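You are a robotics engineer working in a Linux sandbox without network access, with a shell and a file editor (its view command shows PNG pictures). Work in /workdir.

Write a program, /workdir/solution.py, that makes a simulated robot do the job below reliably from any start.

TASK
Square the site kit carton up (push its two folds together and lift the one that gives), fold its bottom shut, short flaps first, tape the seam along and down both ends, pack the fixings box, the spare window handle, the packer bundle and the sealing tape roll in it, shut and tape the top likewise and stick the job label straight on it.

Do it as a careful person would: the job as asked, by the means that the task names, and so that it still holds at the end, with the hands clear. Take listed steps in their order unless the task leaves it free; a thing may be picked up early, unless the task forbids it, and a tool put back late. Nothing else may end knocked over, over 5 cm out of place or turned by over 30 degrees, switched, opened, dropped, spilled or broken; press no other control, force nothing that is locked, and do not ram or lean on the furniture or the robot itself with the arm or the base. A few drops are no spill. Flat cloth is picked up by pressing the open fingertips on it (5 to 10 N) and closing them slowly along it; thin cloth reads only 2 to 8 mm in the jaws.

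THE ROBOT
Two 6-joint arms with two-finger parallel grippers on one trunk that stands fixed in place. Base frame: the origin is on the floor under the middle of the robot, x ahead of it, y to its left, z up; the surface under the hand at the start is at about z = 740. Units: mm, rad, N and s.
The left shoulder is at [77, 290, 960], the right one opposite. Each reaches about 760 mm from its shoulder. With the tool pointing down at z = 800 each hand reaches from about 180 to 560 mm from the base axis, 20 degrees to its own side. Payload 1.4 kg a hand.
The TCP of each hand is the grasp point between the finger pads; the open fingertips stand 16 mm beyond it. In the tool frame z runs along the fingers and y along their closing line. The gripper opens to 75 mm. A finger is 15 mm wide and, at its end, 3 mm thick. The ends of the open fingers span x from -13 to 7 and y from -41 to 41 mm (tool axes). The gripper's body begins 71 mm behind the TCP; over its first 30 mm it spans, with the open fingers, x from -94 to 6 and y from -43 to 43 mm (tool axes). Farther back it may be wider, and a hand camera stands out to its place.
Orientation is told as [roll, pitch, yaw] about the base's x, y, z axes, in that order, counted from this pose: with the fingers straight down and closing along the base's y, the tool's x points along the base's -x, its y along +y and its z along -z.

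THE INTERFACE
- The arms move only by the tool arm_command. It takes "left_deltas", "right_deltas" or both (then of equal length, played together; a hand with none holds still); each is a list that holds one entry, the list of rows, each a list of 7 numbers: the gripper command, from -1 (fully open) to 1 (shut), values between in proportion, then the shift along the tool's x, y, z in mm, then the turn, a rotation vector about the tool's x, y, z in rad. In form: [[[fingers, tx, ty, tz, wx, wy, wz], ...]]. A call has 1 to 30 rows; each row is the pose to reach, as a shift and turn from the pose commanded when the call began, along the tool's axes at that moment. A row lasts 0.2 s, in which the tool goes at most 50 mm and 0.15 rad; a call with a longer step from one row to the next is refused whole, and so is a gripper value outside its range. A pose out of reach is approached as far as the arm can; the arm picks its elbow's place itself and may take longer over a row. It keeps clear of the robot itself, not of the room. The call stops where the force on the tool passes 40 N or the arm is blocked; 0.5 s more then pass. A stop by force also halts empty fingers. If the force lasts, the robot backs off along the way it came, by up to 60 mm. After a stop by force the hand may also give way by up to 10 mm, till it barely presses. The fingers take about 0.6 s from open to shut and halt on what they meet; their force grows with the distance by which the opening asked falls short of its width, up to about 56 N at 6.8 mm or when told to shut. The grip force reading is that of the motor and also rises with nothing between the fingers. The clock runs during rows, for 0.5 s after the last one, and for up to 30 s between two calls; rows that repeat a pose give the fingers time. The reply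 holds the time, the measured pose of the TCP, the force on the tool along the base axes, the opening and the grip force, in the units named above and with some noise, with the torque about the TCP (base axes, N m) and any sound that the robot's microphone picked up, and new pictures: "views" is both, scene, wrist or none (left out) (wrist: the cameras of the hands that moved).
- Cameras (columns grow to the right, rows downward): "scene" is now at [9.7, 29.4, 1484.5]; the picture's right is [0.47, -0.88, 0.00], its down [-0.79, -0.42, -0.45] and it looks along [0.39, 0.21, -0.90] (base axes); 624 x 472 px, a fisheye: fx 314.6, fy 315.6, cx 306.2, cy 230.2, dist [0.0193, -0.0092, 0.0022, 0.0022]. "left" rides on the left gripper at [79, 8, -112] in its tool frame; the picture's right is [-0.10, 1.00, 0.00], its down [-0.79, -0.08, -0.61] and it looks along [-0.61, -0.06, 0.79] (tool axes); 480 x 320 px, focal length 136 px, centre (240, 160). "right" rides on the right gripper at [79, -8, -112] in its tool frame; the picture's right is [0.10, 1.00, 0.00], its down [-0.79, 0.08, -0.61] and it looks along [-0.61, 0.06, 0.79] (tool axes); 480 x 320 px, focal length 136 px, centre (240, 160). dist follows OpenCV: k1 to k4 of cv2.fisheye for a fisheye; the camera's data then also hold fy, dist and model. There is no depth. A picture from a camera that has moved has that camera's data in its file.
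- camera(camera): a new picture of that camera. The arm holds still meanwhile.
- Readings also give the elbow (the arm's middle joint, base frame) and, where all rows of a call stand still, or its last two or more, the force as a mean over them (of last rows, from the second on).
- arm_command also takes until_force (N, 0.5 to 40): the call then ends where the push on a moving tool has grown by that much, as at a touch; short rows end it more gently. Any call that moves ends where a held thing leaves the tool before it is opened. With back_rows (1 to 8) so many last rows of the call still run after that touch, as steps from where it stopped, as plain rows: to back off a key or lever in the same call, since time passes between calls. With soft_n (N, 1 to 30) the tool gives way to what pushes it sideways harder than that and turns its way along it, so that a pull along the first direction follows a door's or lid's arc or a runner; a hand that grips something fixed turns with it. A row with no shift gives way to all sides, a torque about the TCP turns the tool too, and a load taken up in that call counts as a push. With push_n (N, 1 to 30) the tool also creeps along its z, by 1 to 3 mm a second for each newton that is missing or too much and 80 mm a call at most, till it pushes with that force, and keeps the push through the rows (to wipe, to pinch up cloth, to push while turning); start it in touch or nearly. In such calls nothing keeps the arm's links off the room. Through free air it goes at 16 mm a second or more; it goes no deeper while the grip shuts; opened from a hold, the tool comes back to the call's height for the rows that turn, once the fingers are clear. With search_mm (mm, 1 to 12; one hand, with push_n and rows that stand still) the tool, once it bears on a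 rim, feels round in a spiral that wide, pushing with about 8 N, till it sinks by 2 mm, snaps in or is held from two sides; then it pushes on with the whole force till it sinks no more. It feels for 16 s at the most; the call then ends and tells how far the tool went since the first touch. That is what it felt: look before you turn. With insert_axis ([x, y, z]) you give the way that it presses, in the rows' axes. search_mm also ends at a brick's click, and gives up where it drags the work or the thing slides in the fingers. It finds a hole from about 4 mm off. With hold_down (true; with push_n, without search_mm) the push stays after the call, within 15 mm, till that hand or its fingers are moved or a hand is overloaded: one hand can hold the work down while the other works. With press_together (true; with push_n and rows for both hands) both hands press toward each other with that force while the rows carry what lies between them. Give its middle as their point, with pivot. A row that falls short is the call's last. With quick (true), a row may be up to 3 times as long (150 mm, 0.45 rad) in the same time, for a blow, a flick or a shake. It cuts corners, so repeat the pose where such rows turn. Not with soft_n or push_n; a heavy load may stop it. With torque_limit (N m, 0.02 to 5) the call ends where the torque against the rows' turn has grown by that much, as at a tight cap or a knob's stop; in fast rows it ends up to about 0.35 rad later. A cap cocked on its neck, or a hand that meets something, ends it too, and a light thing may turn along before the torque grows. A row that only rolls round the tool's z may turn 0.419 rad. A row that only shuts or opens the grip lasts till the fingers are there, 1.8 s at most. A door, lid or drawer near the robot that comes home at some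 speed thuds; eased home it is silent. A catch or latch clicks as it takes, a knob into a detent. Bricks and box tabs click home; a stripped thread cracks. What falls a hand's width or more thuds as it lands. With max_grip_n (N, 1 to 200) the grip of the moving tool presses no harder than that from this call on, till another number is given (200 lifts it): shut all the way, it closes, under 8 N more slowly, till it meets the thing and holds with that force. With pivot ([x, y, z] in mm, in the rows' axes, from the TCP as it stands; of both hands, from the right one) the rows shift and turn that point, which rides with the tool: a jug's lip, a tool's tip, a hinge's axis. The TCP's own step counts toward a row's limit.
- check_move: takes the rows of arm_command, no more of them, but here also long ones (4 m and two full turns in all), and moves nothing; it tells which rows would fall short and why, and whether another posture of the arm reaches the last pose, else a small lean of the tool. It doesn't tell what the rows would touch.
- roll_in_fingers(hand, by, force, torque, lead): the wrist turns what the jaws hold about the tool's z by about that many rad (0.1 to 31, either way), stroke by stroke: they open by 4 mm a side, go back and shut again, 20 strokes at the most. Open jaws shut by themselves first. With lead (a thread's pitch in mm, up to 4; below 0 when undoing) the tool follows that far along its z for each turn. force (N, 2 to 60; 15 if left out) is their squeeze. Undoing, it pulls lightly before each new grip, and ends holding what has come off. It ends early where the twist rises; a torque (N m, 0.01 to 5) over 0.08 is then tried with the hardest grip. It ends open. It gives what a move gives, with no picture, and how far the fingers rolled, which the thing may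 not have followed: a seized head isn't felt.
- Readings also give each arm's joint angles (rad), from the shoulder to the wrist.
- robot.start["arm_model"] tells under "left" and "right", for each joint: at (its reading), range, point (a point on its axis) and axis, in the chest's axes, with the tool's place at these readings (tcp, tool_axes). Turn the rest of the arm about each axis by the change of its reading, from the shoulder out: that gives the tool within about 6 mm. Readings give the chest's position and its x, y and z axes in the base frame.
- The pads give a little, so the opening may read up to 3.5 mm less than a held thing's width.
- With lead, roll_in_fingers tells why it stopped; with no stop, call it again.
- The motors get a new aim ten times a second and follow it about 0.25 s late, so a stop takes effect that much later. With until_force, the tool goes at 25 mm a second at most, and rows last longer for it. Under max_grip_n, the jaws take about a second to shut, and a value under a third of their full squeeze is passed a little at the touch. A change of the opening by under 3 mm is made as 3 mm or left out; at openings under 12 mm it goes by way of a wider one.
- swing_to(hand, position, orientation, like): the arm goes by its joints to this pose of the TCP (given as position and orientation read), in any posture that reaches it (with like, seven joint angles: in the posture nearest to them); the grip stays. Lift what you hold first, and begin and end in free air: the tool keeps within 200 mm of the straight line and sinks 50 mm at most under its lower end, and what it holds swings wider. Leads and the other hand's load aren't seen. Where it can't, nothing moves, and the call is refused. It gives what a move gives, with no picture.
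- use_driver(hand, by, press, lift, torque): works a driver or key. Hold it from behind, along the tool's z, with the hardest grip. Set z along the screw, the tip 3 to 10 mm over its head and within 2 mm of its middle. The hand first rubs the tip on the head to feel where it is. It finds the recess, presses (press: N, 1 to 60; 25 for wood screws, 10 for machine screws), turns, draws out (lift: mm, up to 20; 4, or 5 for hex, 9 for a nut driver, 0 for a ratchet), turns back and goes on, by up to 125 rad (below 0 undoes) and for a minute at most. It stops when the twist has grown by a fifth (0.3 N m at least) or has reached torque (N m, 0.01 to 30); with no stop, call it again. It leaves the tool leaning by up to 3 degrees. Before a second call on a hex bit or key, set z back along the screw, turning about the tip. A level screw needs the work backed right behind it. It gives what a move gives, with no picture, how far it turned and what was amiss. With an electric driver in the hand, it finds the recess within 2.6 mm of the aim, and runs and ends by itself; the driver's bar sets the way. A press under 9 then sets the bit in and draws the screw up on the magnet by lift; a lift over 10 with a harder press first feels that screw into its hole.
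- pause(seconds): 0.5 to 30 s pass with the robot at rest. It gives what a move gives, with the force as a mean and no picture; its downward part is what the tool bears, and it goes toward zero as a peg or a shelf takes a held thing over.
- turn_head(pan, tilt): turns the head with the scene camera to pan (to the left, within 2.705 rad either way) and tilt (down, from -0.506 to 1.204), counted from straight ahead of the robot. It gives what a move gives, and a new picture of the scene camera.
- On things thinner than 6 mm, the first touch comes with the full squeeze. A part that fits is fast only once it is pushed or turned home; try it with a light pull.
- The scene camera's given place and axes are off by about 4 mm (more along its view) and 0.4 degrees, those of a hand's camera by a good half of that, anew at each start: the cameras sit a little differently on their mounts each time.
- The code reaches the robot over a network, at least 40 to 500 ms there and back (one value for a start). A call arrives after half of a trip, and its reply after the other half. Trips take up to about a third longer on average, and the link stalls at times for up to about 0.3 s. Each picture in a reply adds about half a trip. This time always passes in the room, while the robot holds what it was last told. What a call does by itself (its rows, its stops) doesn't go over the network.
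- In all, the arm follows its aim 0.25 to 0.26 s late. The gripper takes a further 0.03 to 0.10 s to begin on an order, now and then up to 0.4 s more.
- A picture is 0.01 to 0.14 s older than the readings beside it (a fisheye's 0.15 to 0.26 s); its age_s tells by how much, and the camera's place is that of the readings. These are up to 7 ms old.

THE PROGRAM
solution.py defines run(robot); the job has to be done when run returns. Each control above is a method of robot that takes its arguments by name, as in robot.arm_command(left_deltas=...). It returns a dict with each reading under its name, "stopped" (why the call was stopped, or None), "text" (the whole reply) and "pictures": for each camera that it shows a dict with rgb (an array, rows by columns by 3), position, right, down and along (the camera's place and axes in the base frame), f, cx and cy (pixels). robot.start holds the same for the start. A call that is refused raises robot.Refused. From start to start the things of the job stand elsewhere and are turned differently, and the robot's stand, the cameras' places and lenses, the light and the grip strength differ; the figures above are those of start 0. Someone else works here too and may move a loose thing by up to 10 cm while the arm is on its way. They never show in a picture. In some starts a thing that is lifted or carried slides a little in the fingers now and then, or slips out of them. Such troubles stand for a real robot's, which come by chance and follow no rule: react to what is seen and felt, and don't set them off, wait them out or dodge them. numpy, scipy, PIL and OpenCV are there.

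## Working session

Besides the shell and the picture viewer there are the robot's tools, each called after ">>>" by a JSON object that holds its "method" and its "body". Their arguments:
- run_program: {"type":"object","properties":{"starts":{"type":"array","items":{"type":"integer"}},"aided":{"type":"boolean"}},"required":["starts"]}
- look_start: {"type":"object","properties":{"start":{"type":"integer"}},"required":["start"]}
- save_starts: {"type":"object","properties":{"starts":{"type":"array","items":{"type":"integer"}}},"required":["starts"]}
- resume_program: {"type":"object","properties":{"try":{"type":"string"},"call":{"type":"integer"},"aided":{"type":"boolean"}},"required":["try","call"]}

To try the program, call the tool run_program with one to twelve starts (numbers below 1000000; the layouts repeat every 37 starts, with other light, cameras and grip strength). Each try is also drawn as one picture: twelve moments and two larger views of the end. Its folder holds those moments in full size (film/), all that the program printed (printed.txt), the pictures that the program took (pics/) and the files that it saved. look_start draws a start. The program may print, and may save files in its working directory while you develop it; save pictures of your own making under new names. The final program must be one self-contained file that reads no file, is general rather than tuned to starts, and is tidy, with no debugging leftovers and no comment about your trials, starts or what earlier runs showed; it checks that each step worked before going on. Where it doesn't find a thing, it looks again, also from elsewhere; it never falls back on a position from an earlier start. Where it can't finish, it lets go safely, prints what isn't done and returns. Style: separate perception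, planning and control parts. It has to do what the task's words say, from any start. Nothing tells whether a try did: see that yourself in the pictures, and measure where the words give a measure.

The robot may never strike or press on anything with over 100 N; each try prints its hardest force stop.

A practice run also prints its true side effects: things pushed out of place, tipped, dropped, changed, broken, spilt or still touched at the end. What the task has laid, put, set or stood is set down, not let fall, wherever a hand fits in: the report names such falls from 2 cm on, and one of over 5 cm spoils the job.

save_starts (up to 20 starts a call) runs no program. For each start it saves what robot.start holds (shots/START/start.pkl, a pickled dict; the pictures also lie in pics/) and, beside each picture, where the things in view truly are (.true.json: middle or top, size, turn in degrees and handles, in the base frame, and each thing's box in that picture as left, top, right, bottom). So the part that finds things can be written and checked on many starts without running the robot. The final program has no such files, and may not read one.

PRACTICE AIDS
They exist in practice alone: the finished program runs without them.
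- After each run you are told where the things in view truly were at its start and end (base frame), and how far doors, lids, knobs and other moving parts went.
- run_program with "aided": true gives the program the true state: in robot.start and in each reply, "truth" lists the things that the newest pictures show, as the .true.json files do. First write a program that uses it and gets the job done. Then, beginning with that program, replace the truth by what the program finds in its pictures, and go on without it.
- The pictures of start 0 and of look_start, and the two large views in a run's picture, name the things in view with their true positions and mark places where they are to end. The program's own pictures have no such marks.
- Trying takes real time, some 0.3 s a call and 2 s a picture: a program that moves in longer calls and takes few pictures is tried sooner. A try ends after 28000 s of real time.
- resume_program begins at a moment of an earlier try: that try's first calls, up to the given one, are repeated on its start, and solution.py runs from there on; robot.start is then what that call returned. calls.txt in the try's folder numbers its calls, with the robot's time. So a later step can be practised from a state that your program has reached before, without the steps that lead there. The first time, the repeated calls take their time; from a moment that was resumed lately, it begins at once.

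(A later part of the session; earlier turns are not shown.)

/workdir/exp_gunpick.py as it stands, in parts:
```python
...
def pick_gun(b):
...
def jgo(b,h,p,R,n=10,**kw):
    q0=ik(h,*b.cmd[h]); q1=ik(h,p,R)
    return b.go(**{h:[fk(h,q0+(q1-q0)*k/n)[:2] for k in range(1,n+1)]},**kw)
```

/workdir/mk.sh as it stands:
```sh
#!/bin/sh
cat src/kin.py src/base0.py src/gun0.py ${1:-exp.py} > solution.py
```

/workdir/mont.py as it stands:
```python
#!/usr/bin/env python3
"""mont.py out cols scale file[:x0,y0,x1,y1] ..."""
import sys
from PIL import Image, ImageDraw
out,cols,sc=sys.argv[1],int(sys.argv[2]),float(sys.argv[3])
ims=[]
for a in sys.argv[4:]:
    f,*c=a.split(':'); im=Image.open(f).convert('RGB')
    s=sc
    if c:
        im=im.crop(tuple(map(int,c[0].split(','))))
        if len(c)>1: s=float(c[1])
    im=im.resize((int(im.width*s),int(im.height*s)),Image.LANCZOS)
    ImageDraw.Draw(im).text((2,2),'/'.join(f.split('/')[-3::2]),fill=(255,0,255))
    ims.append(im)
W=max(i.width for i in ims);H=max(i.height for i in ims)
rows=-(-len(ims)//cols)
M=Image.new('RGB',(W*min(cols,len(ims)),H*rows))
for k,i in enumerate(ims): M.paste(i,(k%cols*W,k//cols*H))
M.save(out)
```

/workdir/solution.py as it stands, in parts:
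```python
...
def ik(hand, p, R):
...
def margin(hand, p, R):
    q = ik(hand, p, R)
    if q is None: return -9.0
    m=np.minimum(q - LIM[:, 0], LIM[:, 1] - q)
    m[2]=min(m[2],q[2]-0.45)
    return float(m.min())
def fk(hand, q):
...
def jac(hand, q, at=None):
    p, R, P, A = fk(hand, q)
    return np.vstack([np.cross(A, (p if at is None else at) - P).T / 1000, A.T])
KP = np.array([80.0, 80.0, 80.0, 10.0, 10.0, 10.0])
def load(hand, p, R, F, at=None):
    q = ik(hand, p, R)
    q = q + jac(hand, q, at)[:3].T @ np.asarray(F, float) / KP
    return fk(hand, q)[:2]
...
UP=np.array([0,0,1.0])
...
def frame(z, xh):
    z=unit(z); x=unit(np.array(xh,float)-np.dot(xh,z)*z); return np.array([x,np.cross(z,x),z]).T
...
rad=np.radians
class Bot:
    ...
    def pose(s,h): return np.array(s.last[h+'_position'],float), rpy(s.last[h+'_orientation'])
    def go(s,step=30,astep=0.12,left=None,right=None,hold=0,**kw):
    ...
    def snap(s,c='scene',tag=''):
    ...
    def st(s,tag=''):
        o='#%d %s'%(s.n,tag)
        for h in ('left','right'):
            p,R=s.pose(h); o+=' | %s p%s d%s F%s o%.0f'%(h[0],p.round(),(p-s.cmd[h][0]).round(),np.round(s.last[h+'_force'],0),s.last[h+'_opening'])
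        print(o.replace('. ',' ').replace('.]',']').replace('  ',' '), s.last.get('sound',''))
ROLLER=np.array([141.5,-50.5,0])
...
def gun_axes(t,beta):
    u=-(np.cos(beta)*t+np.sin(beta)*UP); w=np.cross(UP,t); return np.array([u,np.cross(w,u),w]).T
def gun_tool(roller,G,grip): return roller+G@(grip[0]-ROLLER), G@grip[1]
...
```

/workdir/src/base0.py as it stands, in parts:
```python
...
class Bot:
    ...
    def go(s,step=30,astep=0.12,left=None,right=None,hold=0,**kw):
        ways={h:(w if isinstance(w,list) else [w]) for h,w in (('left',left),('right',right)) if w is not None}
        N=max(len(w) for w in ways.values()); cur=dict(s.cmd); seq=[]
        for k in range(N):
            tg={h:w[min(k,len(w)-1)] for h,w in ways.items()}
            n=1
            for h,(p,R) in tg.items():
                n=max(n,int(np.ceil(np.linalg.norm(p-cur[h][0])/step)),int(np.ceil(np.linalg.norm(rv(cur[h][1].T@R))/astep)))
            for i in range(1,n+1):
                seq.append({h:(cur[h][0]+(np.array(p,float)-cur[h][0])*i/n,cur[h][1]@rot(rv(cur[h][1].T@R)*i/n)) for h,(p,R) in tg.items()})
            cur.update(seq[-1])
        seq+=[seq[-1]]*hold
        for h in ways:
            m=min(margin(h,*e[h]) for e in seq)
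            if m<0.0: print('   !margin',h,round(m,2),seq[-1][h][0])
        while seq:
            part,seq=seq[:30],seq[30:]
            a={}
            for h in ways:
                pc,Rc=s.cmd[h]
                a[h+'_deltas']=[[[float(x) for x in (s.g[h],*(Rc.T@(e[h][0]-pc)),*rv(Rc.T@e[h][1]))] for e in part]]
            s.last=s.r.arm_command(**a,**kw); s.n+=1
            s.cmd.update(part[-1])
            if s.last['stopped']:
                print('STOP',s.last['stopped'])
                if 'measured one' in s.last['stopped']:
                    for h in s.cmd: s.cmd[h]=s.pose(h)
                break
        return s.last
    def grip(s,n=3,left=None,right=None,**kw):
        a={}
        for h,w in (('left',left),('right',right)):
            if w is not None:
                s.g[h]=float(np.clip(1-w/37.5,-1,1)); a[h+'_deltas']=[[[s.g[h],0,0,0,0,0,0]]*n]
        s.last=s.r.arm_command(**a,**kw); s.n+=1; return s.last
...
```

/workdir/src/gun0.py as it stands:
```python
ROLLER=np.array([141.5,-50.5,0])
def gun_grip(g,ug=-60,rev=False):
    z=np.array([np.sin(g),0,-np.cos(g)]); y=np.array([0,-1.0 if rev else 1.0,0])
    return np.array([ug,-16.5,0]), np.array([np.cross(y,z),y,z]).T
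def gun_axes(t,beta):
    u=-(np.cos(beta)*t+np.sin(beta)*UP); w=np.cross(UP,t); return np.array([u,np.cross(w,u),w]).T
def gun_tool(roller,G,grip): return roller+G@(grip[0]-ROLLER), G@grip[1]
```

```bash
cd /workdir && rm -f tmp/m.png && ./mont.py tmp/m.png 3 1.0 shots/3/pics/000_scene.png shots/3/pics/000_right.png shots/3/pics/000_left.png shots/5/pics/000_scene.png shots/5/pics/000_right.png shots/5/pics/000_left.png
```

```text
(no output)
```

View /workdir/tmp/m.png

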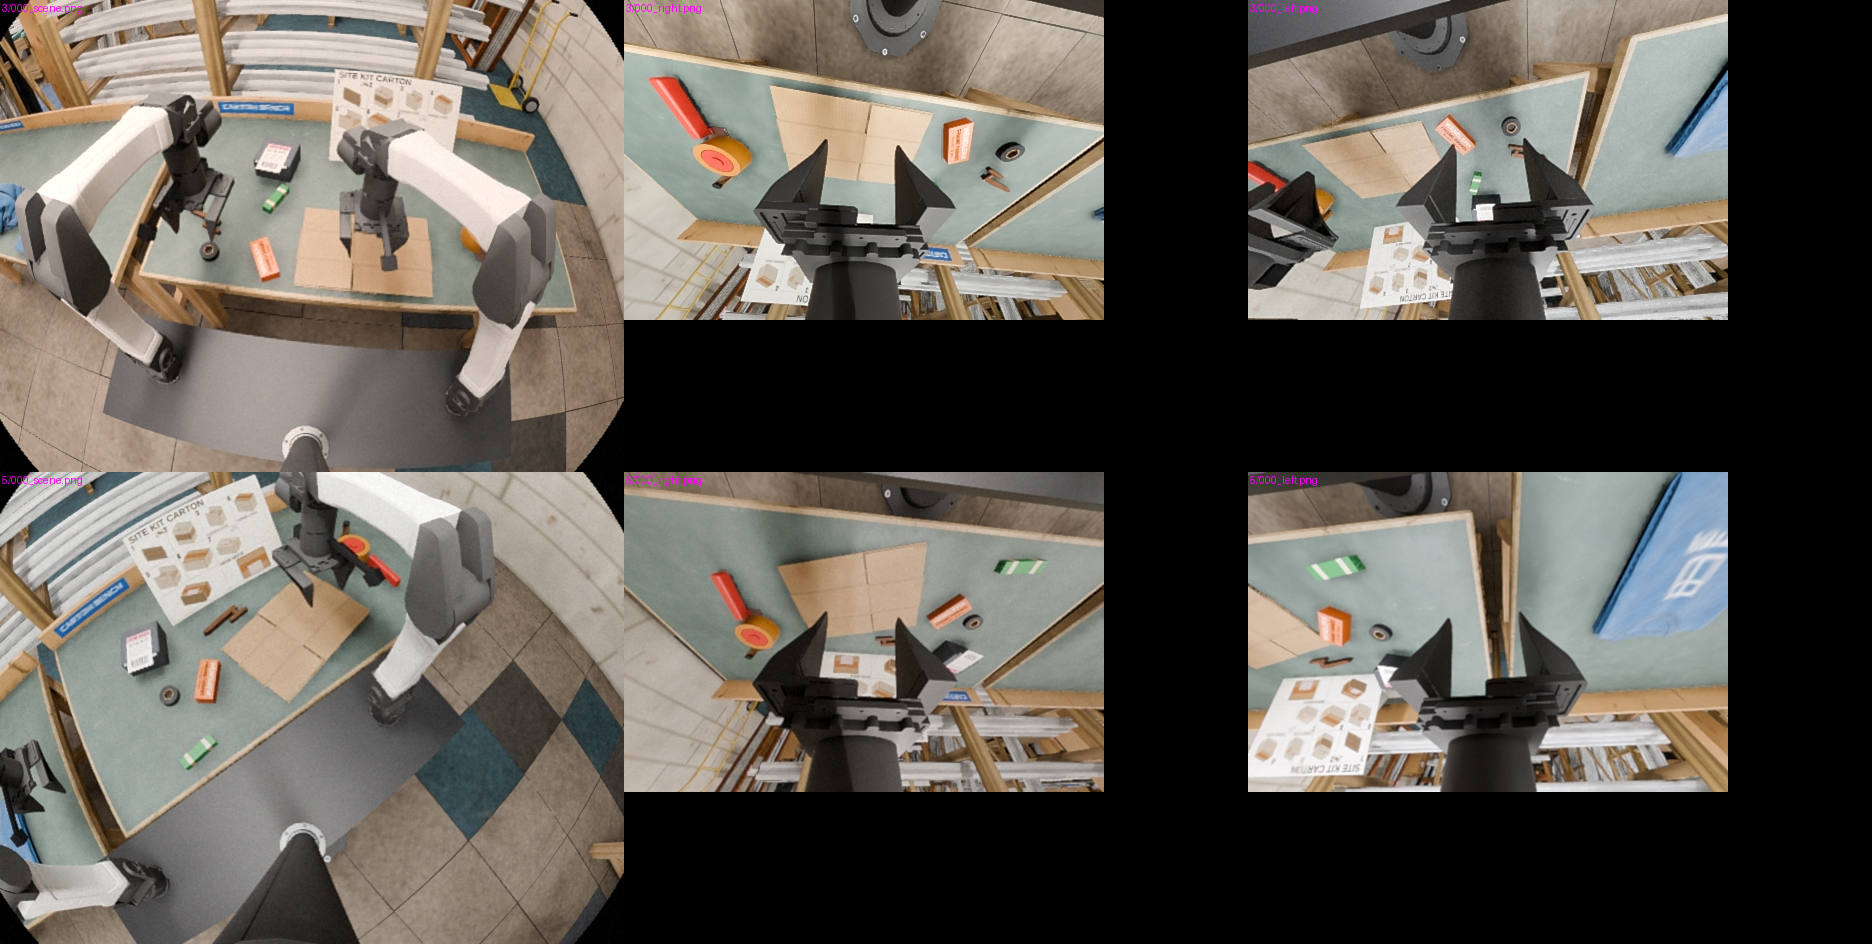

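```bash
cd /workdir && cat > exp.py <<'EOF'
def lookpose(T,z,d,xh=None):
    R=frame(z,-UP if xh is None else xh); return np.array(T,float)-d*R[:,2]-60*R[:,0],R
def run(robot):
    b=Bot(robot)
    g2=pick_gun(b)
    t=np.array([0,1.0,0])
    def gt(roller,beta,F=0*UP):
        G=gun_axes(t,rad(beta)); p,R=gun_tool(np.array(roller,float),G,g2); q=ik('right',p,R)
        tau=jac('right',q,roller+G@([15,0,0]-ROLLER))[:3].T@(5*UP)+jac('right',q,roller)[:3].T@F
        return fk('right',q+tau/KP)[:2]
    def roller():
        p,R=b.pose('right'); G=R@g2[1].T; return p+G@(ROLLER-g2[0]),np.degrees(np.arcsin(-G[2,0])),G[:,2]
    def rep(tag):
        print('#%d'%b.n,tag,*roller(),np.round(b.last['right_force']),b.last['stopped'] or '', [ (k,v) for k,v in b.last.items() if 'sound' in k])
    robot.turn_head(pan=-0.2,tilt=1.0)
    jgo(b,'right',*gt(np.array([500,-100,880.]),60)); rep('above'); b.snap(tag='above'); b.snap('right','above')
    jgo(b,'left',*lookpose([500,-100,880],[0.5,-0.8,-0.1],70,UP)); b.snap('left','side')
    b.go(right=gt(np.array([500,-100,880.]),15)); rep('b15'); b.snap('left','b15')
    b.go(right=gt(np.array([500,-100,880.]),100)); rep('b100'); b.snap('left','b100')
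    b.go(right=gt(np.array([500,-250,820.]),60)); rep('b60')
    RL=frame([0.45,-0.55,-0.7],UP); tip=np.array([-3,0,16.])
    P=np.array([440,0,748.])
    b.go(left=[(P+120*UP-RL@tip,RL),(P-RL@tip,RL)]); b.go(left=load('left',P-RL@tip,RL,-10*UP,P),step=5); b.st('hold')
    z=762
    b.go(right=gt(np.array([500,-260,z]),60,-5*UP),step=5); rep('down'); b.snap('left','down')
    for y in (-240,-210,-180):
        b.go(right=gt(np.array([500,y,z]),60,-5*UP+3*t),step=5); rep('y%d'%y); b.snap('left','y%d'%y)
    b.snap()
    b.go(right=gt(np.array([500,-160,z+40]),60,3*t),step=5); rep('up'); b.snap('left','up'); b.snap()
    b.go(right=gt(np.array([500,-160,z+80]),60,3*t),step=5); rep('up'); b.snap('left','up'); b.snap()
EOF
cat exp_gunpick.py exp.py > tmp/e.py; ./mk.sh tmp/e.py; python3 - <<'EOF'
exec(open('/workdir/solution.py').read())
for xh in (UP,-UP):
  print(margin('left',*lookpose([500,-100,880],[0.5,-0.8,-0.1],70,xh)))
  RL=frame([0.45,-0.55,-0.7],xh); print(margin('left',np.array([440,0,760.]),RL))
EOF
```

```text
-1.030615120618965
-0.86040761985829
0.6121892329636548
1.0448131133051501
```

```bash
cd /workdir && sed -i 's/,70,UP))/,70))/; s/RL=frame(\[0.45,-0.55,-0.7\],UP)/RL=frame([0.45,-0.55,-0.7],-UP)/' exp.py && cat exp_gunpick.py exp.py > tmp/e.py; ./mk.sh tmp/e.py
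```

```text
(no output)
```

>>> {"method": "run_program", "body": {"starts": [3], "aided": true}}

```text
start 3: the program ran to its end; ended at 82 s after 46 calls; force stops 1, the hardest at 40 N; side effects: site carton left is still touched; site gun is still touched; picture: runs/015_start3/film.png
truly, at the start (base frame, mm): fixings box middle [391.0, 160.0, 756.0], turned 27.0 degrees; site kit carton inside top [413.0, -34.0, 818.0], turned -91.0 degrees; spare window handle middle [500.0, 365.0, 749.0], turned 68.0 degrees; packer bundle middle [597.0, 163.0, 752.0], turned 154.0 degrees; sealing tape roll middle [398.0, 319.0, 750.0], turned -102.0 degrees; job label middle [707.0, 185.0, 815.0], turned -100.0 degrees; site kit carton front bottom flap middle [369.0, -33.0, 742.0], turned to 0.0 degrees (shut 90.0, open 0.0); site kit carton left bottom flap middle [373.0, 2.0, 748.0], turned to 0.0 degrees (shut 90.0, open 0.0); site kit carton back bottom flap middle [367.0, -183.0, 751.0], turned to 0.0 degrees (shut 90.0, open 0.0); site kit carton left wall middle [456.0, 1.0, 748.0], turned to 2.0 degrees (shut 90.0, open 0.0); site kit carton back wall middle [453.0, -184.0, 751.0], turned to 178.0 degrees (shut 90.0, open 0.0); site kit carton front top flap middle [541.0, -35.0, 742.0], turned to 0.0 degrees (shut 90.0, open 0.0); site kit carton left top flap middle [538.0, 0.0, 748.0], turned to 0.0 degrees (shut 90.0, open 0.0); site kit carton back top flap middle [540.0, -185.0, 751.0], turned to 0.0 degrees (shut 90.0, open 0.0)
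truly, at the end (base frame, mm): site kit carton middle [456.0, -35.0, 742.0], turned -91.0 degrees; fixings box middle [391.0, 160.0, 756.0], turned 27.0 degrees; site kit carton inside top [414.0, -35.0, 818.0], turned -91.0 degrees; packer bundle middle [597.0, 163.0, 752.0], turned 154.0 degrees; sealing tape roll middle [398.0, 319.0, 750.0], turned -102.0 degrees; job label middle [707.0, 185.0, 815.0], turned -100.0 degrees; site kit carton left wall middle [456.0, 0.0, 748.0], turned to 2.0 degrees (shut 90.0, open 0.0); red tape gun middle [511.0, -109.0, 990.0], turned -85.0 degrees; site kit carton left bottom flap middle [374.0, 1.0, 748.0], turned to -0.0 degrees (shut 90.0, open 0.0); site kit carton front bottom flap middle [369.0, -34.0, 742.0], turned to 0.1 degrees (shut 90.0, open 0.0); site kit carton left top flap middle [538.0, -1.0, 748.0], turned to -0.0 degrees (shut 90.0, open 0.0); site kit carton front top flap middle [542.0, -36.0, 742.0], turned to 0.1 degrees (shut 90.0, open 0.0); site kit carton back wall middle [454.0, -185.0, 751.0], turned to 178.0 degrees (shut 90.0, open 0.0); site kit carton back bottom flap middle [368.0, -184.0, 751.0], turned to 0.0 degrees (shut 90.0, open 0.0); site kit carton back top flap middle [541.0, -186.0, 751.0], turned to 0.5 degrees (shut 90.0, open 0.0); label feeder middle [732.0, 181.0, 777.0], turned -100.0 degrees
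truly, parts that move: site kit carton front bottom flap turns from 90 (shut) to 0 (open) degrees: 0 at the start, 0 to 0.1 on the way, 0.1 at the end; site kit carton left bottom flap turns from 90 (shut) to 0 (open) degrees: 0 at the start, 0 to 0 on the way, -0 at the end; site kit carton back bottom flap turns from 90 (shut) to 0 (open) degrees: 0 at the start, 0 to 0 on the way, 0 at the end; site kit carton left wall turns from 90 (shut) to 0 (open) degrees: 2 at the start, 2 to 2 on the way, 2 at the end; site kit carton back wall turns from 90 (shut) to 0 (open) degrees: 178 at the start, 178 to 178 on the way, 178 at the end; site kit carton front top flap turns from 90 (shut) to 0 (open) degrees: 0 at the start, 0 to 0.1 on the way, 0.1 at the end; site kit carton left top flap turns from 90 (shut) to 0 (open) degrees: 0 at the start, 0 to 0 on the way, -0 at the end; site kit carton back top flap turns from 90 (shut) to 0 (open) degrees: 0 at the start, 0 to 0.5 on the way, 0.5 at the end
#2  [scene] in[413. -34. 818.]/-91 lw=2
[ 494. -465.  769.] 3.0
#5 gripped | l p[ 297 379 1000] d[-3 -1 -0] F[-2 -0 -0] o75 | r p[ 435 -488 771] d[ 5 -3 7] F[-1 -0 1] o22 
turn to 40.079734830498644
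#6 turned | l p[ 297 379 1000] d[-3 -1 0] F[-1 -1 -1] o75 | r p[ 365 -513 769] d[ 0 -3 5] F[-1 -1 4] o22 
#9  [scene] in[413. -34. 818.]/-91
[ 401. -448.  769.] 43.0
[-0.67  0.4   1.75  0.99  1.57  1.72]
#12 rev [right] in[413. -34. 818.]/-91
#14 gripped | l p[ 298 380 1000] d[-2 -0 0] F[-1 -1 -0] o75 | r p[ 378 -500 771] d[ 4 -5 7] F[-1 1 2] o22 
#15 held [right] in[413. -34. 818.]/-91
#16 lifted | l p[ 298 380 1001] d[-2 -0 1] F[-1 -1 -1] o75 | r p[ 377 -496 915] d[ -7 -5 -18] F[ 2 -2 -4] o22 
#18 above [504.16 -93.49 879.61] 60.61893472484111 [-1.   -0.01 -0.  ] [ 2.  3. -4.]  []
#19 above [scene] in[413. -34. 818.]/-91 lw=2
#20 above [right] in[413. -34. 818.]/-91 lw=2
#22 side [left] in[413. -34. 818.]/-91 lw=2
#23 b15 [ 506.15 -119.56  893.12] 52.826708711061904 [-1.    0.04 -0.04] [-1. -6. -2.]  []
#24 b15 [left] in[413. -34. 818.]/-91 lw=2
#25 b100 [ 523.92 -112.25  890.12] 39.877862541105316 [-1.    0.07 -0.02] [ 0.  1. -3.]  []
#26 b100 [left] in[413. -34. 818.]/-91 lw=2
#27 b60 [ 531.72 -177.05  771.87] 77.40659812217424 [-1.    0.04 -0.09] [-1. -0.  1.]  []
STOP stopped in row 10 (left hand): the force on the tool passed its limit at 40 N (the readings are from after the stop); the commanded pose is now the measured one
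#29 hold | l p[432  9 772] d[ 48 -39 65] F[-3 5 20] o75 | r p[ 513 -248 954] d[ 0 -0 -0] F[ 0 -1 -0] o22 
#30 down [ 499.07 -257.89  760.71] 60.61893472484109 [-1.   -0.01 -0.  ] [-2. -0. -1.]  []
#31 down [left] in[413. -34. 818.]/-91 lw=2
#32 y-240 [ 505.24 -214.74  760.98] 63.082653243903664 [-1.   -0.06 -0.02] [-2. -1. -0.]  []
#33 y-240 [left] in[413. -34. 818.]/-91 lw=2
#34 y-210 [ 506.08 -183.12  760.65] 63.42642792098213 [-1.   -0.06 -0.02] [-3. -2. -1.]  []
#35 y-210 [left] in[413. -34. 818.]/-91 lw=2
#36 y-180 [ 506.41 -150.27  760.44] 64.17127305465219 [-1.   -0.06 -0.02] [-2. -3. -1.]  []
#37 y-180 [left] in[413. -34. 818.]/-91 lw=2
#38  [scene] in[413. -34. 818.]/-91 lw=2
#39 up [ 512.3  -123.14  802.33] 64.68693507026995 [-1.   -0.07 -0.05] [ 0. -1. -6.]  []
#40 up [left] in[413. -35. 818.]/-91 lw=2
#41  [scene] in[413. -35. 818.]/-91 lw=2
#42 up [ 512.21 -122.01  841.82] 64.68693507026997 [-1.   -0.07 -0.04] [ 0. -0. -6.]  []
#43 up [left] in[414. -35. 818.]/-91 lw=2
#44  [scene] in[414. -35. 818.]/-91 lw=2
```

```bash
cd /workdir && rm -f tmp/m.png && ./sheet.py 015 4 1.3 4-20
```

```text
(no output)
```

View /workdir/tmp/m.png

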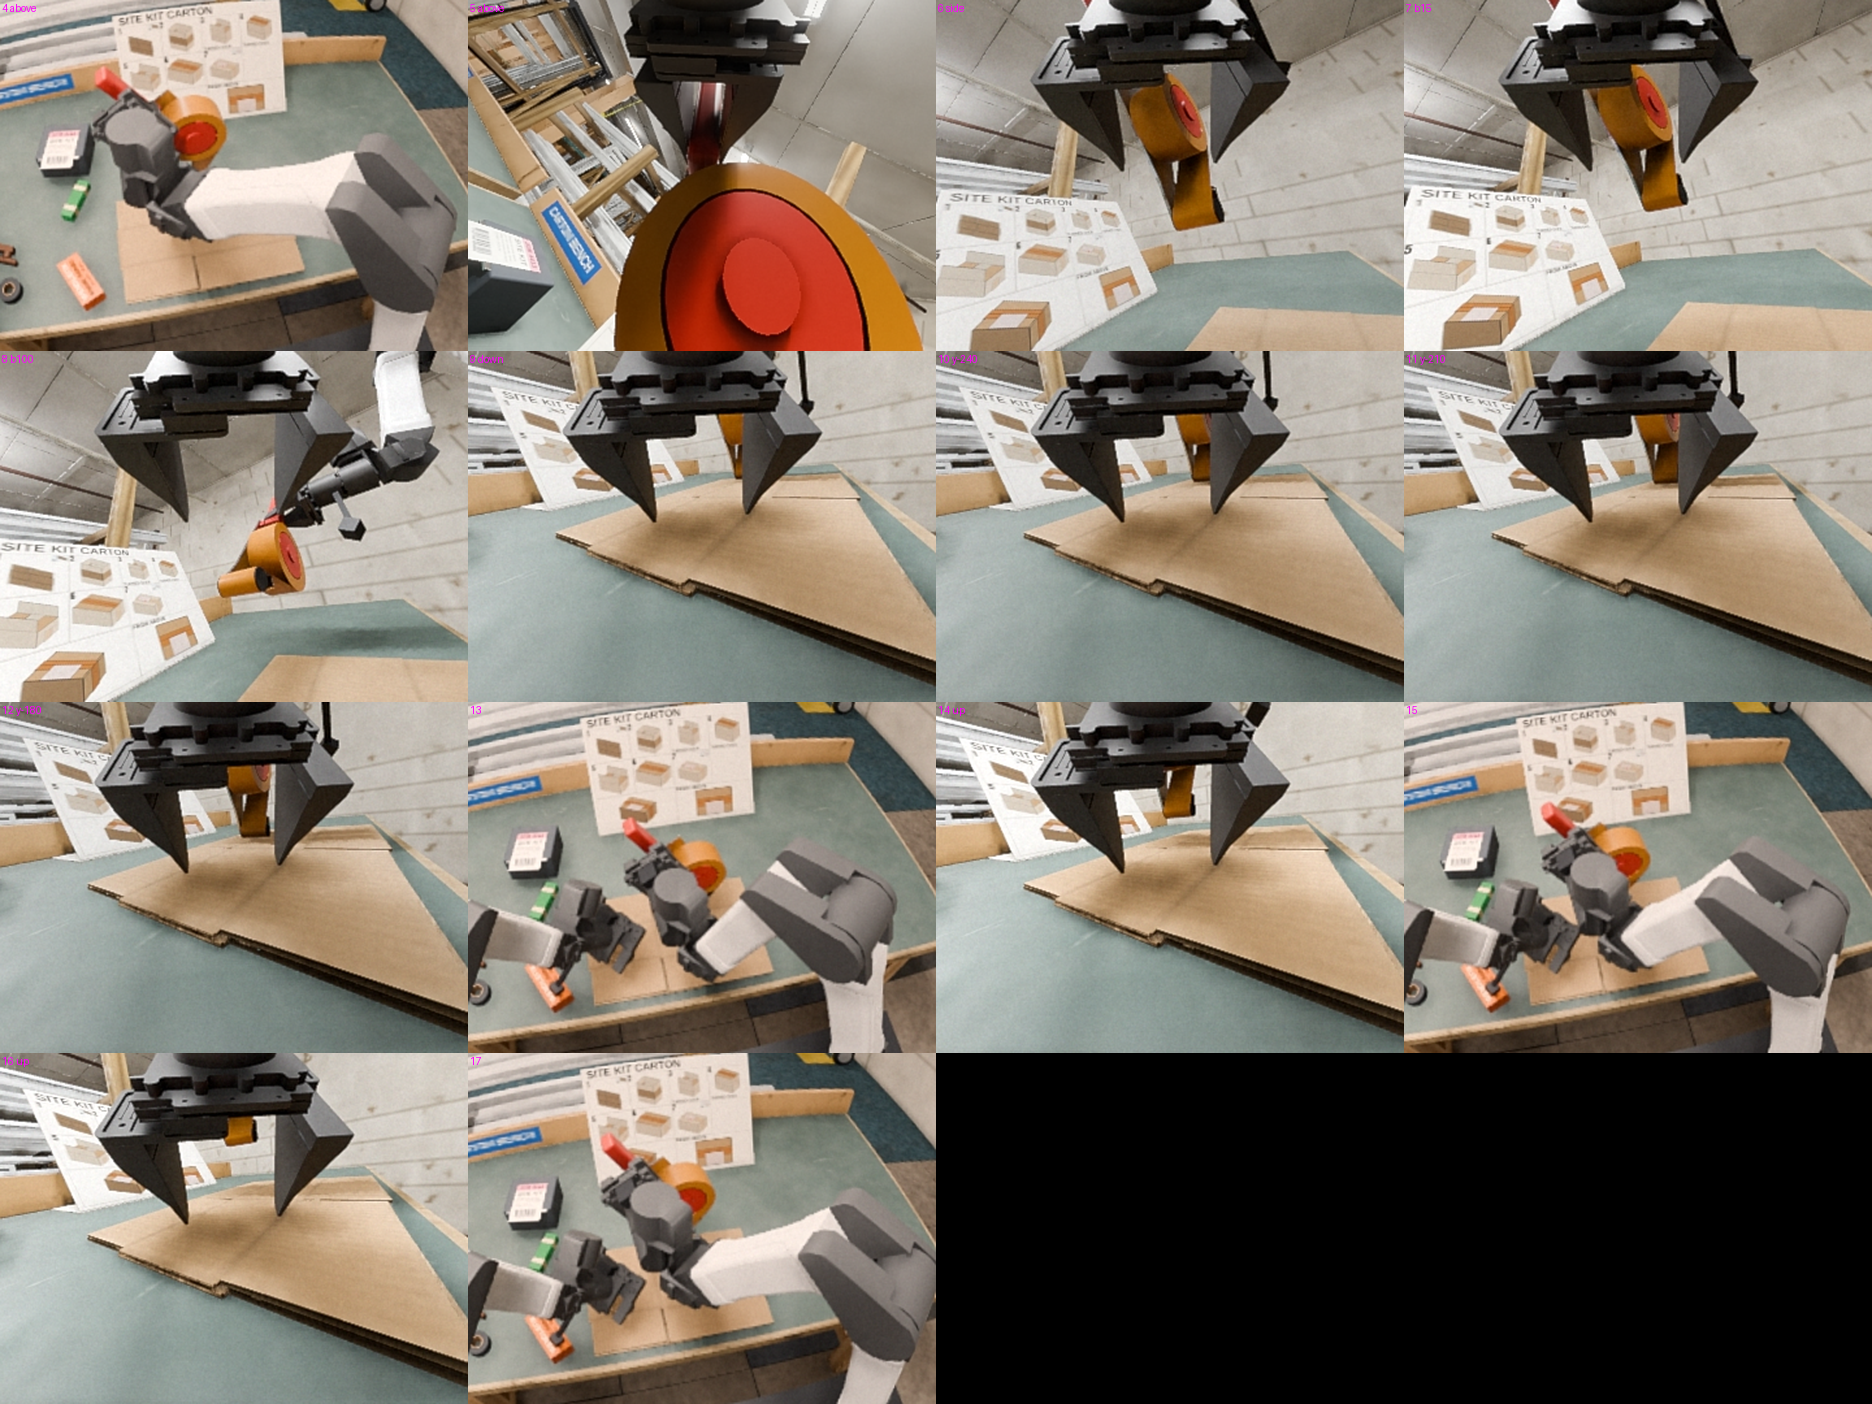

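```bash
cd /workdir && sed -n 20,32p runs/015_start3/calls.txt | cut -c1-400; python3 - <<'EOF'
import pickle
L=pickle.load(open('/workdir/runs/015_start3/log.pkl','rb'))
for i in (7,8): print(L[i]['last'].keys()); print(L[i]['last']['text'][:1500]); print()
EOF
ls runs/009_start17/pics runs/013_start17/pics runs/006_start1/pics runs/005_start1/pics
```

```text
20 44.9 s arm_command
21 45.0 s camera
22 45.2 s camera
23 50.1 s arm_command
24 50.2 s camera
25 51.3 s arm_command
26 51.4 s camera
27 54.7 s arm_command
28 54.8 s camera
29 56.9 s arm_command
30 59.8 s arm_command
31 64.4 s arm_command
32 67.5 s arm_command
dict_keys(['stopped', 'text', 'clock', 'left_position', 'left_orientation', 'left_force', 'left_torque', 'left_opening', 'left_gripper_force', 'left_joint angles', 'left_elbow', 'right_position', 'right_orientation', 'right_force', 'right_torque', 'right_opening', 'right_gripper_force', 'right_joint angles', 'right_elbow', 'right hand out of reach, approached as far as the arm can', "right joints allow a turn about the tool's z of", 'chest position', 'chest axes', 'head pan, tilt', 'truth'])
clock: 51.3
left_position: [470.3, -39.9, 941.8]
left_orientation: [-0.126, -1.439, -0.858]
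left_force: [0.5, 2.9, -0.4]
left_torque: [-0.49, -0.09, -0.1]
left_opening: 74.9
left_gripper_force: 0.0
left_joint angles: [0.569, 0.447, 0.0, 2.161, -0.892, 1.159, -0.042]
left_elbow: [172.9, 227.9, 1197.9]
right_position: [502.7, -29.7, 1067.8]
right_orientation: [-1.64, -0.922, 1.583]
right_force: [-0.6, -6.1, -1.8]
right_torque: [0.25, 0.12, 0.29]
right_opening: 21.7
right_gripper_force: 56.1
right_joint angles: [0.833, 0.361, 0.0, 1.927, -0.782, 2.445, -0.698]
right_elbow: [135.9, -216.0, 1207.0]
right hand out of reach, approached as far as the arm can: row 2 (row 2: the arm would meet the other arm; short by 14.0 mm and 0.07 rad)
right joints allow a turn about the tool's z of: [1.222, 0.0]
chest position: [0.1, 0.0, 959.9]
chest axes: [[1.0, 0.0, -0.0001], [0.0, 1.0, 0.0], [0.0001, 0.0, 1.0]]
head pan, tilt: [-0.201, 0.998]

dict_keys(['stopped', 'text', 'clock', 'left_position', 'left_orientation', 'left_force', 'left_torque', 'left_opening', 'left_gripper_force', 'left_joint angles', 'left_elbow', 'right_position', 'right_orientation', 'right_force', 'right_torque', 'right_opening', 'right_gripper_force', 'right_joint angles', 'right_elbow', "right joints allow a turn about the tool's z of", 'chest position', 'chest axes', 'head pan, tilt', 'truth'])
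clock: 54.7
left_position: [466.6, -44.3, 942.1]
left_orientation: [-0.056, -1.44, -0.944]
left_force: [0.2, 0.7, 1.2]
left_torque: [0.05, 0.05, 0.03]
left_opening: 74.9
left_gripper_force: 0.0
left_joint angles: [0.581, 0.447, 0.0, 2.161, -0.895, 1.155, -0.051]
left_elbow: [172.0, 226.0, 1197.9]
right_position: [509.2, -281.9, 988.1]
right_orientation: [1.599, -0.696, -1.663]
right_force: [0.1, 1.1, -3.3]
right_torque: [-0.16, 0.02, -0.05]
right_opening: 21.7
right_gripper_force: 56.6
right_joint angles: [-0.01, 0.173, 0.0, 2.616, -1.239, 1.634, 0.873]
right_elbow: [125.0, -300.9, 1220.2]
right joints allow a turn about the tool's z of: [0.873, -2.793]
chest position: [0.1, 0.0, 959.9]
chest axes: [[1.0, 0.0, -0.0001], [0.0, 1.0, 0.0], [0.0001, 0.0, 1.0]]
head pan, tilt: [-0.201, 0.998]

runs/005_start1/pics:
000_left.json
000_left.png
000_right.json
000_right.png
000_scene.json
000_scene.png
002_right.json
002_right.png
004_right.json
004_right.png
006_right.json
006_right.png
008_right.json
008_right.png
009_right.json
009_right.png
012_right.json
012_right.png
015_left.json
015_left.png
016_left.json
016_left.png
017_left.json
017_left.png

runs/006_start1/pics:
000_left.json
000_left.png
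000_right.json
000_right.png
000_scene.json
000_scene.png
003_scene.json
003_scene.png
005_scene.json
005_scene.png
006_scene.json
006_scene.png
008_scene.json
008_scene.png
010_scene.json
010_scene.png
011_right.json
011_right.png
013_right.json
013_right.png
018_right.json
018_right.png
020_right.json
020_right.png
023_right.json
023_right.png
025_right.json
025_right.png
028_scene.json
028_scene.png
030_scene.json
030_scene.png
031_right.json
031_right.png

runs/009_start17/pics:
000_left.json
000_left.png
000_right.json
000_right.png
000_scene.json
000_scene.png
004_right.json
004_right.png
006_right.json
006_right.png
009_right.json
009_right.png
011_right.json
011_right.png

runs/013_start17/pics:
000_left.json
000_left.png
000_right.json
000_right.png
000_scene.json
000_scene.png
001_scene.json
001_scene.png
003_scene.json
003_scene.png
```

```bash
cd /workdir && rm -f tmp/m.png && python3 - <<'EOF'
import pickle
from PIL import Image
L=pickle.load(open('/workdir/runs/015_start3/log.pkl','rb'))
ims=[Image.fromarray(L[6]['pic']['rgb']).rotate(180).crop((200,130,320,250)).resize((600,600),Image.LANCZOS),
Image.fromarray(L[8]['pic']['rgb']).rotate(180).crop((190,150,310,270)).resize((600,600),Image.LANCZOS),
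Image.fromarray(L[12]['pic']['rgb']).rotate(180).crop((200,60,320,180)).resize((600,600),Image.LANCZOS)]
for f in ('004','006','009','011'):
    ims.append(Image.open('runs/009_start17/pics/%s_right.png'%f).convert('RGB').resize((600,400)))
M=Image.new('RGB',(1800,1400))
for k,i in enumerate(ims): M.paste(i,(k%3*600,[0,600,1000][k//3]))
M.save('tmp/m.png')
EOF
```

```text
(no output)
```

View /workdir/tmp/m.png

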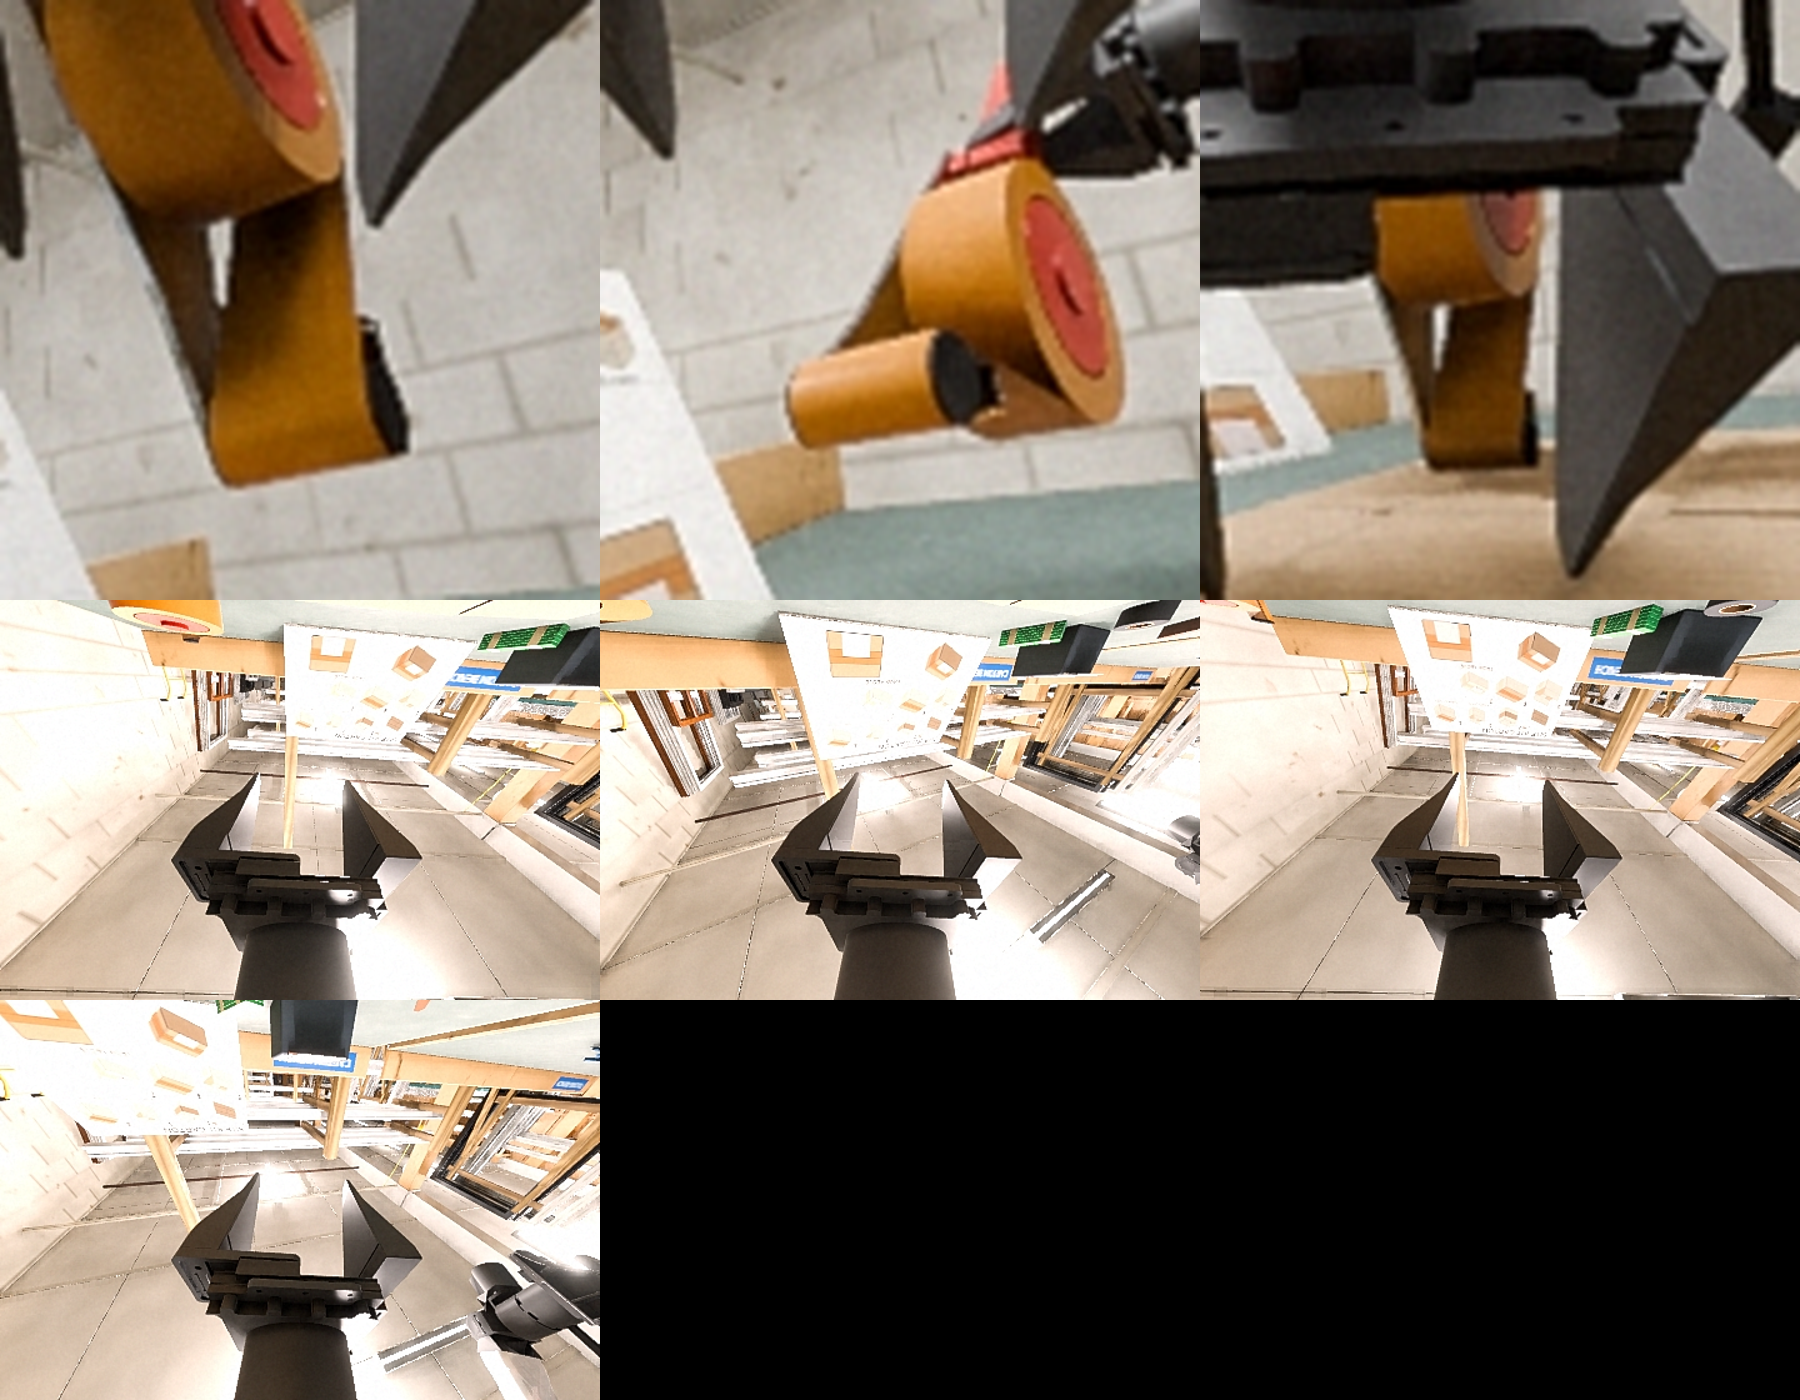

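```bash
cd /workdir && python3 - <<'EOF'
import re
s=open('src/base0.py').read()
s=s.replace("""            if s.last['stopped']:
""","""            for k in s.last:
                if 'out of reach' in k or 'sound' in k or 'hear' in k: print('   NOTE',k,s.last[k])
            if s.last['stopped']:
""")
open('src/base0.py','w').write(s)
EOF
cat > exp.py <<'EOF'
def lookpose(T,z,d,xh=None):
    R=frame(z,-UP if xh is None else xh); return np.array(T,float)-d*R[:,2]-60*R[:,0],R
def run(robot):
    b=Bot(robot)
    g2=pick_gun(b)
    t=np.array([0,1.0,0])
    def gt(roller,beta,F=0*UP):
        G=gun_axes(t,rad(beta)); p,R=gun_tool(np.array(roller,float),G,g2); q=ik('right',p,R)
        tau=jac('right',q,roller+G@([15,0,0]-ROLLER))[:3].T@(5*UP)+jac('right',q,roller)[:3].T@F
        return fk('right',q+tau/KP)[:2]
    def roller():
        p,R=b.pose('right'); G=R@g2[1].T; return p+G@(ROLLER-g2[0]),np.degrees(np.arctan2(-G[2,0],-G[:,0]@t)),G[:,2]
    def rep(tag):
        print('#%d'%b.n,tag,*roller(),np.round(b.last['right_force']),b.last['right_opening'],b.last['stopped'] or '')
    robot.turn_head(pan=-0.2,tilt=1.0)
    jgo(b,'right',*gt(np.array([500,-260,840.]),70)); rep('above')
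    RL=frame([0.45,-0.55,-0.7],-UP); tip=np.array([-3,0,16.])
    P=np.array([420,10,750.]); b.grip(left=0)
    b.go(left=[(P+120*UP-RL@tip,RL),(P+20*UP-RL@tip,RL)]); b.go(left=load('left',P-RL@tip,RL,-10*UP,P),step=5); b.st('hold')
    z=762
    for F,be,y in ((10,70,-270),(18,80,-220)):
        b.go(right=gt(np.array([500,y,z+10]),be),step=8)
        b.go(right=gt(np.array([500,y,z]),be,-F*UP),step=5,hold=5); rep('down')
        b.go(right=gt(np.array([500,y+25,z]),be,-F*UP),step=3); rep('y')
        b.go(right=gt(np.array([500,y+50,z]),be,-F*UP),step=3); rep('y'); b.snap('left','y%d'%y)
        b.go(right=gt(np.array([500,y+60,z+30]),be),step=5); rep('up'); b.snap('left','up')
    b.go(right=gt(np.array([500,-140,z+60]),60),step=5); rep('up'); b.snap('left','up'); b.snap()
EOF
cat exp_gunpick.py exp.py > tmp/e.py; ./mk.sh tmp/e.py
```

```text
(no output)
```

>>> {"method": "run_program", "body": {"starts": [3], "aided": true}}

```text
start 3: the program ran to its end; ended at 110 s after 42 calls; force stops 0; side effects: site gun is still touched; picture: runs/016_start3/film.png
truly, at the start (base frame, mm): fixings box middle [391.0, 160.0, 756.0], turned 27.0 degrees; site kit carton inside top [413.0, -34.0, 818.0], turned -91.0 degrees; spare window handle middle [500.0, 365.0, 749.0], turned 68.0 degrees; packer bundle middle [597.0, 163.0, 752.0], turned 154.0 degrees; sealing tape roll middle [398.0, 319.0, 750.0], turned -102.0 degrees; job label middle [707.0, 185.0, 815.0], turned -100.0 degrees; site kit carton front bottom flap middle [369.0, -33.0, 742.0], turned to 0.0 degrees (shut 90.0, open 0.0); site kit carton left bottom flap middle [373.0, 2.0, 748.0], turned to 0.0 degrees (shut 90.0, open 0.0); site kit carton back bottom flap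 middle [367.0, -183.0, 751.0], turned to 0.0 degrees (shut 90.0, open 0.0); site kit carton left wall middle [456.0, 1.0, 748.0], turned to 2.0 degrees (shut 90.0, open 0.0); site kit carton back wall middle [453.0, -184.0, 751.0], turned to 178.0 degrees (shut 90.0, open 0.0); site kit carton front top flap middle [541.0, -35.0, 742.0], turned to 0.0 degrees (shut 90.0, open 0.0); site kit carton left top flap middle [538.0, 0.0, 748.0], turned to 0.0 degrees (shut 90.0, open 0.0); site kit carton back top flap middle [540.0, -185.0, 751.0], turned to 0.0 degrees (shut 90.0, open 0.0)
truly, at the end (base frame, mm): site kit carton middle [461.0, -38.0, 742.0], turned -92.0 degrees; fixings box middle [391.0, 160.0, 756.0], turned 27.0 degrees; site kit carton inside top [419.0, -36.0, 818.0], turned -92.0 degrees; packer bundle middle [597.0, 163.0, 752.0], turned 154.0 degrees; sealing tape roll middle [398.0, 319.0, 750.0], turned -102.0 degrees; job label middle [707.0, 185.0, 815.0], turned -100.0 degrees; site kit carton left wall middle [462.0, -3.0, 748.0], turned to 2.0 degrees (shut 90.0, open 0.0); site kit carton left bottom flap middle [380.0, 0.0, 748.0], turned to 0.0 degrees (shut 90.0, open 0.0); red tape gun middle [508.0, -114.0, 972.0], turned -91.0 degrees; site kit carton front bottom flap middle [374.0, -35.0, 742.0], turned to -0.0 degrees (shut 90.0, open 0.0); site kit carton left top flap middle [544.0, -6.0, 748.0], turned to 0.0 degrees (shut 90.0, open 0.0); site kit carton front top flap middle [547.0, -41.0, 742.0], turned to -0.0 degrees (shut 90.0, open 0.0); site kit carton back wall middle [455.0, -188.0, 751.0], turned to 178.0 degrees (shut 90.0, open 0.0); site kit carton back bottom flap middle [369.0, -185.0, 751.0], turned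 to 0.0 degrees (shut 90.0, open 0.0); site kit carton back top flap middle [541.0, -191.0, 751.0], turned to 0.4 degrees (shut 90.0, open 0.0); label feeder middle [732.0, 181.0, 777.0], turned -100.0 degrees
truly, parts that move: site kit carton front bottom flap turns from 90 (shut) to 0 (open) degrees: 0 at the start, 0 to 0 on the way, -0 at the end; site kit carton left bottom flap turns from 90 (shut) to 0 (open) degrees: 0 at the start, 0 to 0 on the way, 0 at the end; site kit carton back bottom flap turns from 90 (shut) to 0 (open) degrees: 0 at the start, 0 to 0 on the way, 0 at the end; site kit carton left wall turns from 90 (shut) to 0 (open) degrees: 2 at the start, 2 to 2 on the way, 2 at the end; site kit carton back wall turns from 90 (shut) to 0 (open) degrees: 178 at the start, 178 to 178 on the way, 178 at the end; site kit carton front top flap turns from 90 (shut) to 0 (open) degrees: 0 at the start, 0 to 0 on the way, -0 at the end; site kit carton left top flap turns from 90 (shut) to 0 (open) degrees: 0 at the start, 0 to 0 on the way, 0 at the end; site kit carton back top flap turns from 90 (shut) to 0 (open) degrees: 0 at the start, 0 to 0.5 on the way, 0.4 at the end
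#2  [scene] in[413. -34. 818.]/-91 lw=2
[ 494. -465.  769.] 3.0
#5 gripped | l p[ 298 380 1000] d[-2 0 0] F[-2 -0 -0] o75 | r p[ 434 -487 770] d[ 4 -2 6] F[ 1 -1 3] o22 
turn to 40.079734830498644
#6 turned | l p[ 298 380 1000] d[-2 0 -0] F[-2 -1 -1] o75 | r p[ 365 -513 769] d[-0 -4 5] F[-1 -0 3] o22 
#9  [scene] in[413. -34. 818.]/-91
[ 401. -449.  769.] 43.0
[-0.68  0.4   1.74  0.99  1.57  1.71]
#12 rev [right] in[413. -34. 818.]/-91
#14 gripped | l p[ 298 380 1000] d[-2 0 0] F[-0 -1 0] o75 | r p[ 378 -500 770] d[ 4 -4 6] F[0 0 2] o22 
#15 held [right] in[413. -34. 818.]/-91
#16 lifted | l p[ 298 381 1000] d[-2 1 0] F[-1 -1 1] o75 | r p[ 376 -496 914] d[ -8 -4 -19] F[-0 1 -6] o22 
#17 above [ 508.74 -256.62  845.38] 70.5033367333674 [-1.   -0.01 -0.02] [ 4. -0. -4.] 21.7 
#20 hold | l p[407 26 769] d[ 42 -32 57] F[-7 5 23] o0 | r p[ 504 -224 1039] d[ 0  2 -42] F[ 3 1 -4] o22 
#22 down [ 495.61 -269.45  760.34] 70.02255171106702 [-1.    0.    0.01] [-1.  1.  5.] 21.7 
#23 y [ 493.93 -256.5   759.43] 68.49174364464056 [-1.    0.01  0.01] [-1. -1.  5.] 21.7 
#24 y [ 492.31 -234.06  758.94] 68.23292610551991 [-1.    0.02  0.02] [-2. -2.  4.] 21.7 
#25 y-270 [left] in[414. -35. 818.]/-91 lw=2
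#26 up [ 499.38 -210.6   787.43] 70.18733028248371 [-1. -0.  0.] [-1. -2. -5.] 21.7 
#27 up [left] in[415. -35. 818.]/-91 lw=2
STOP stopped in row 11 (right hand): the arm was blocked; the commanded pose is now the measured one
#30 down [ 497.76 -224.59  762.99] 78.72497298797043 [-1. -0. -0.] [-0. -0.  0.] 21.7 stopped in row 11 (right hand): the arm was blocked; the commanded pose is now the measured one
#32 y [ 486.96 -220.17  753.49] 75.62177090920423 [-1.    0.02  0.04] [-2. -2. 15.] 21.7 
#33 y [ 486.53 -215.58  752.37] 72.71545310728419 [-1.    0.05  0.04] [-0. -3. 14.] 21.7 
#34 y-220 [left] in[418. -39. 822.]/-92 lw=2
#36 up [ 493.42 -162.73  783.39] 79.73038877978732 [-1.    0.    0.02] [-0. -1. -6.] 21.7 
#37 up [left] in[419. -36. 818.]/-92 lw=2
#38 up [ 502.11 -137.38  821.41] 61.4270087836564 [-1.   -0.01 -0.01] [-3. -3. -4.] 21.7 
#39 up [left] in[419. -36. 818.]/-92 lw=2
#40  [scene] in[419. -36. 818.]/-92 lw=2
```

```bash
cd /workdir && rm -f tmp/m.png && ./sheet.py 016 3 1.7 4-9
```

```text
(no output)
```

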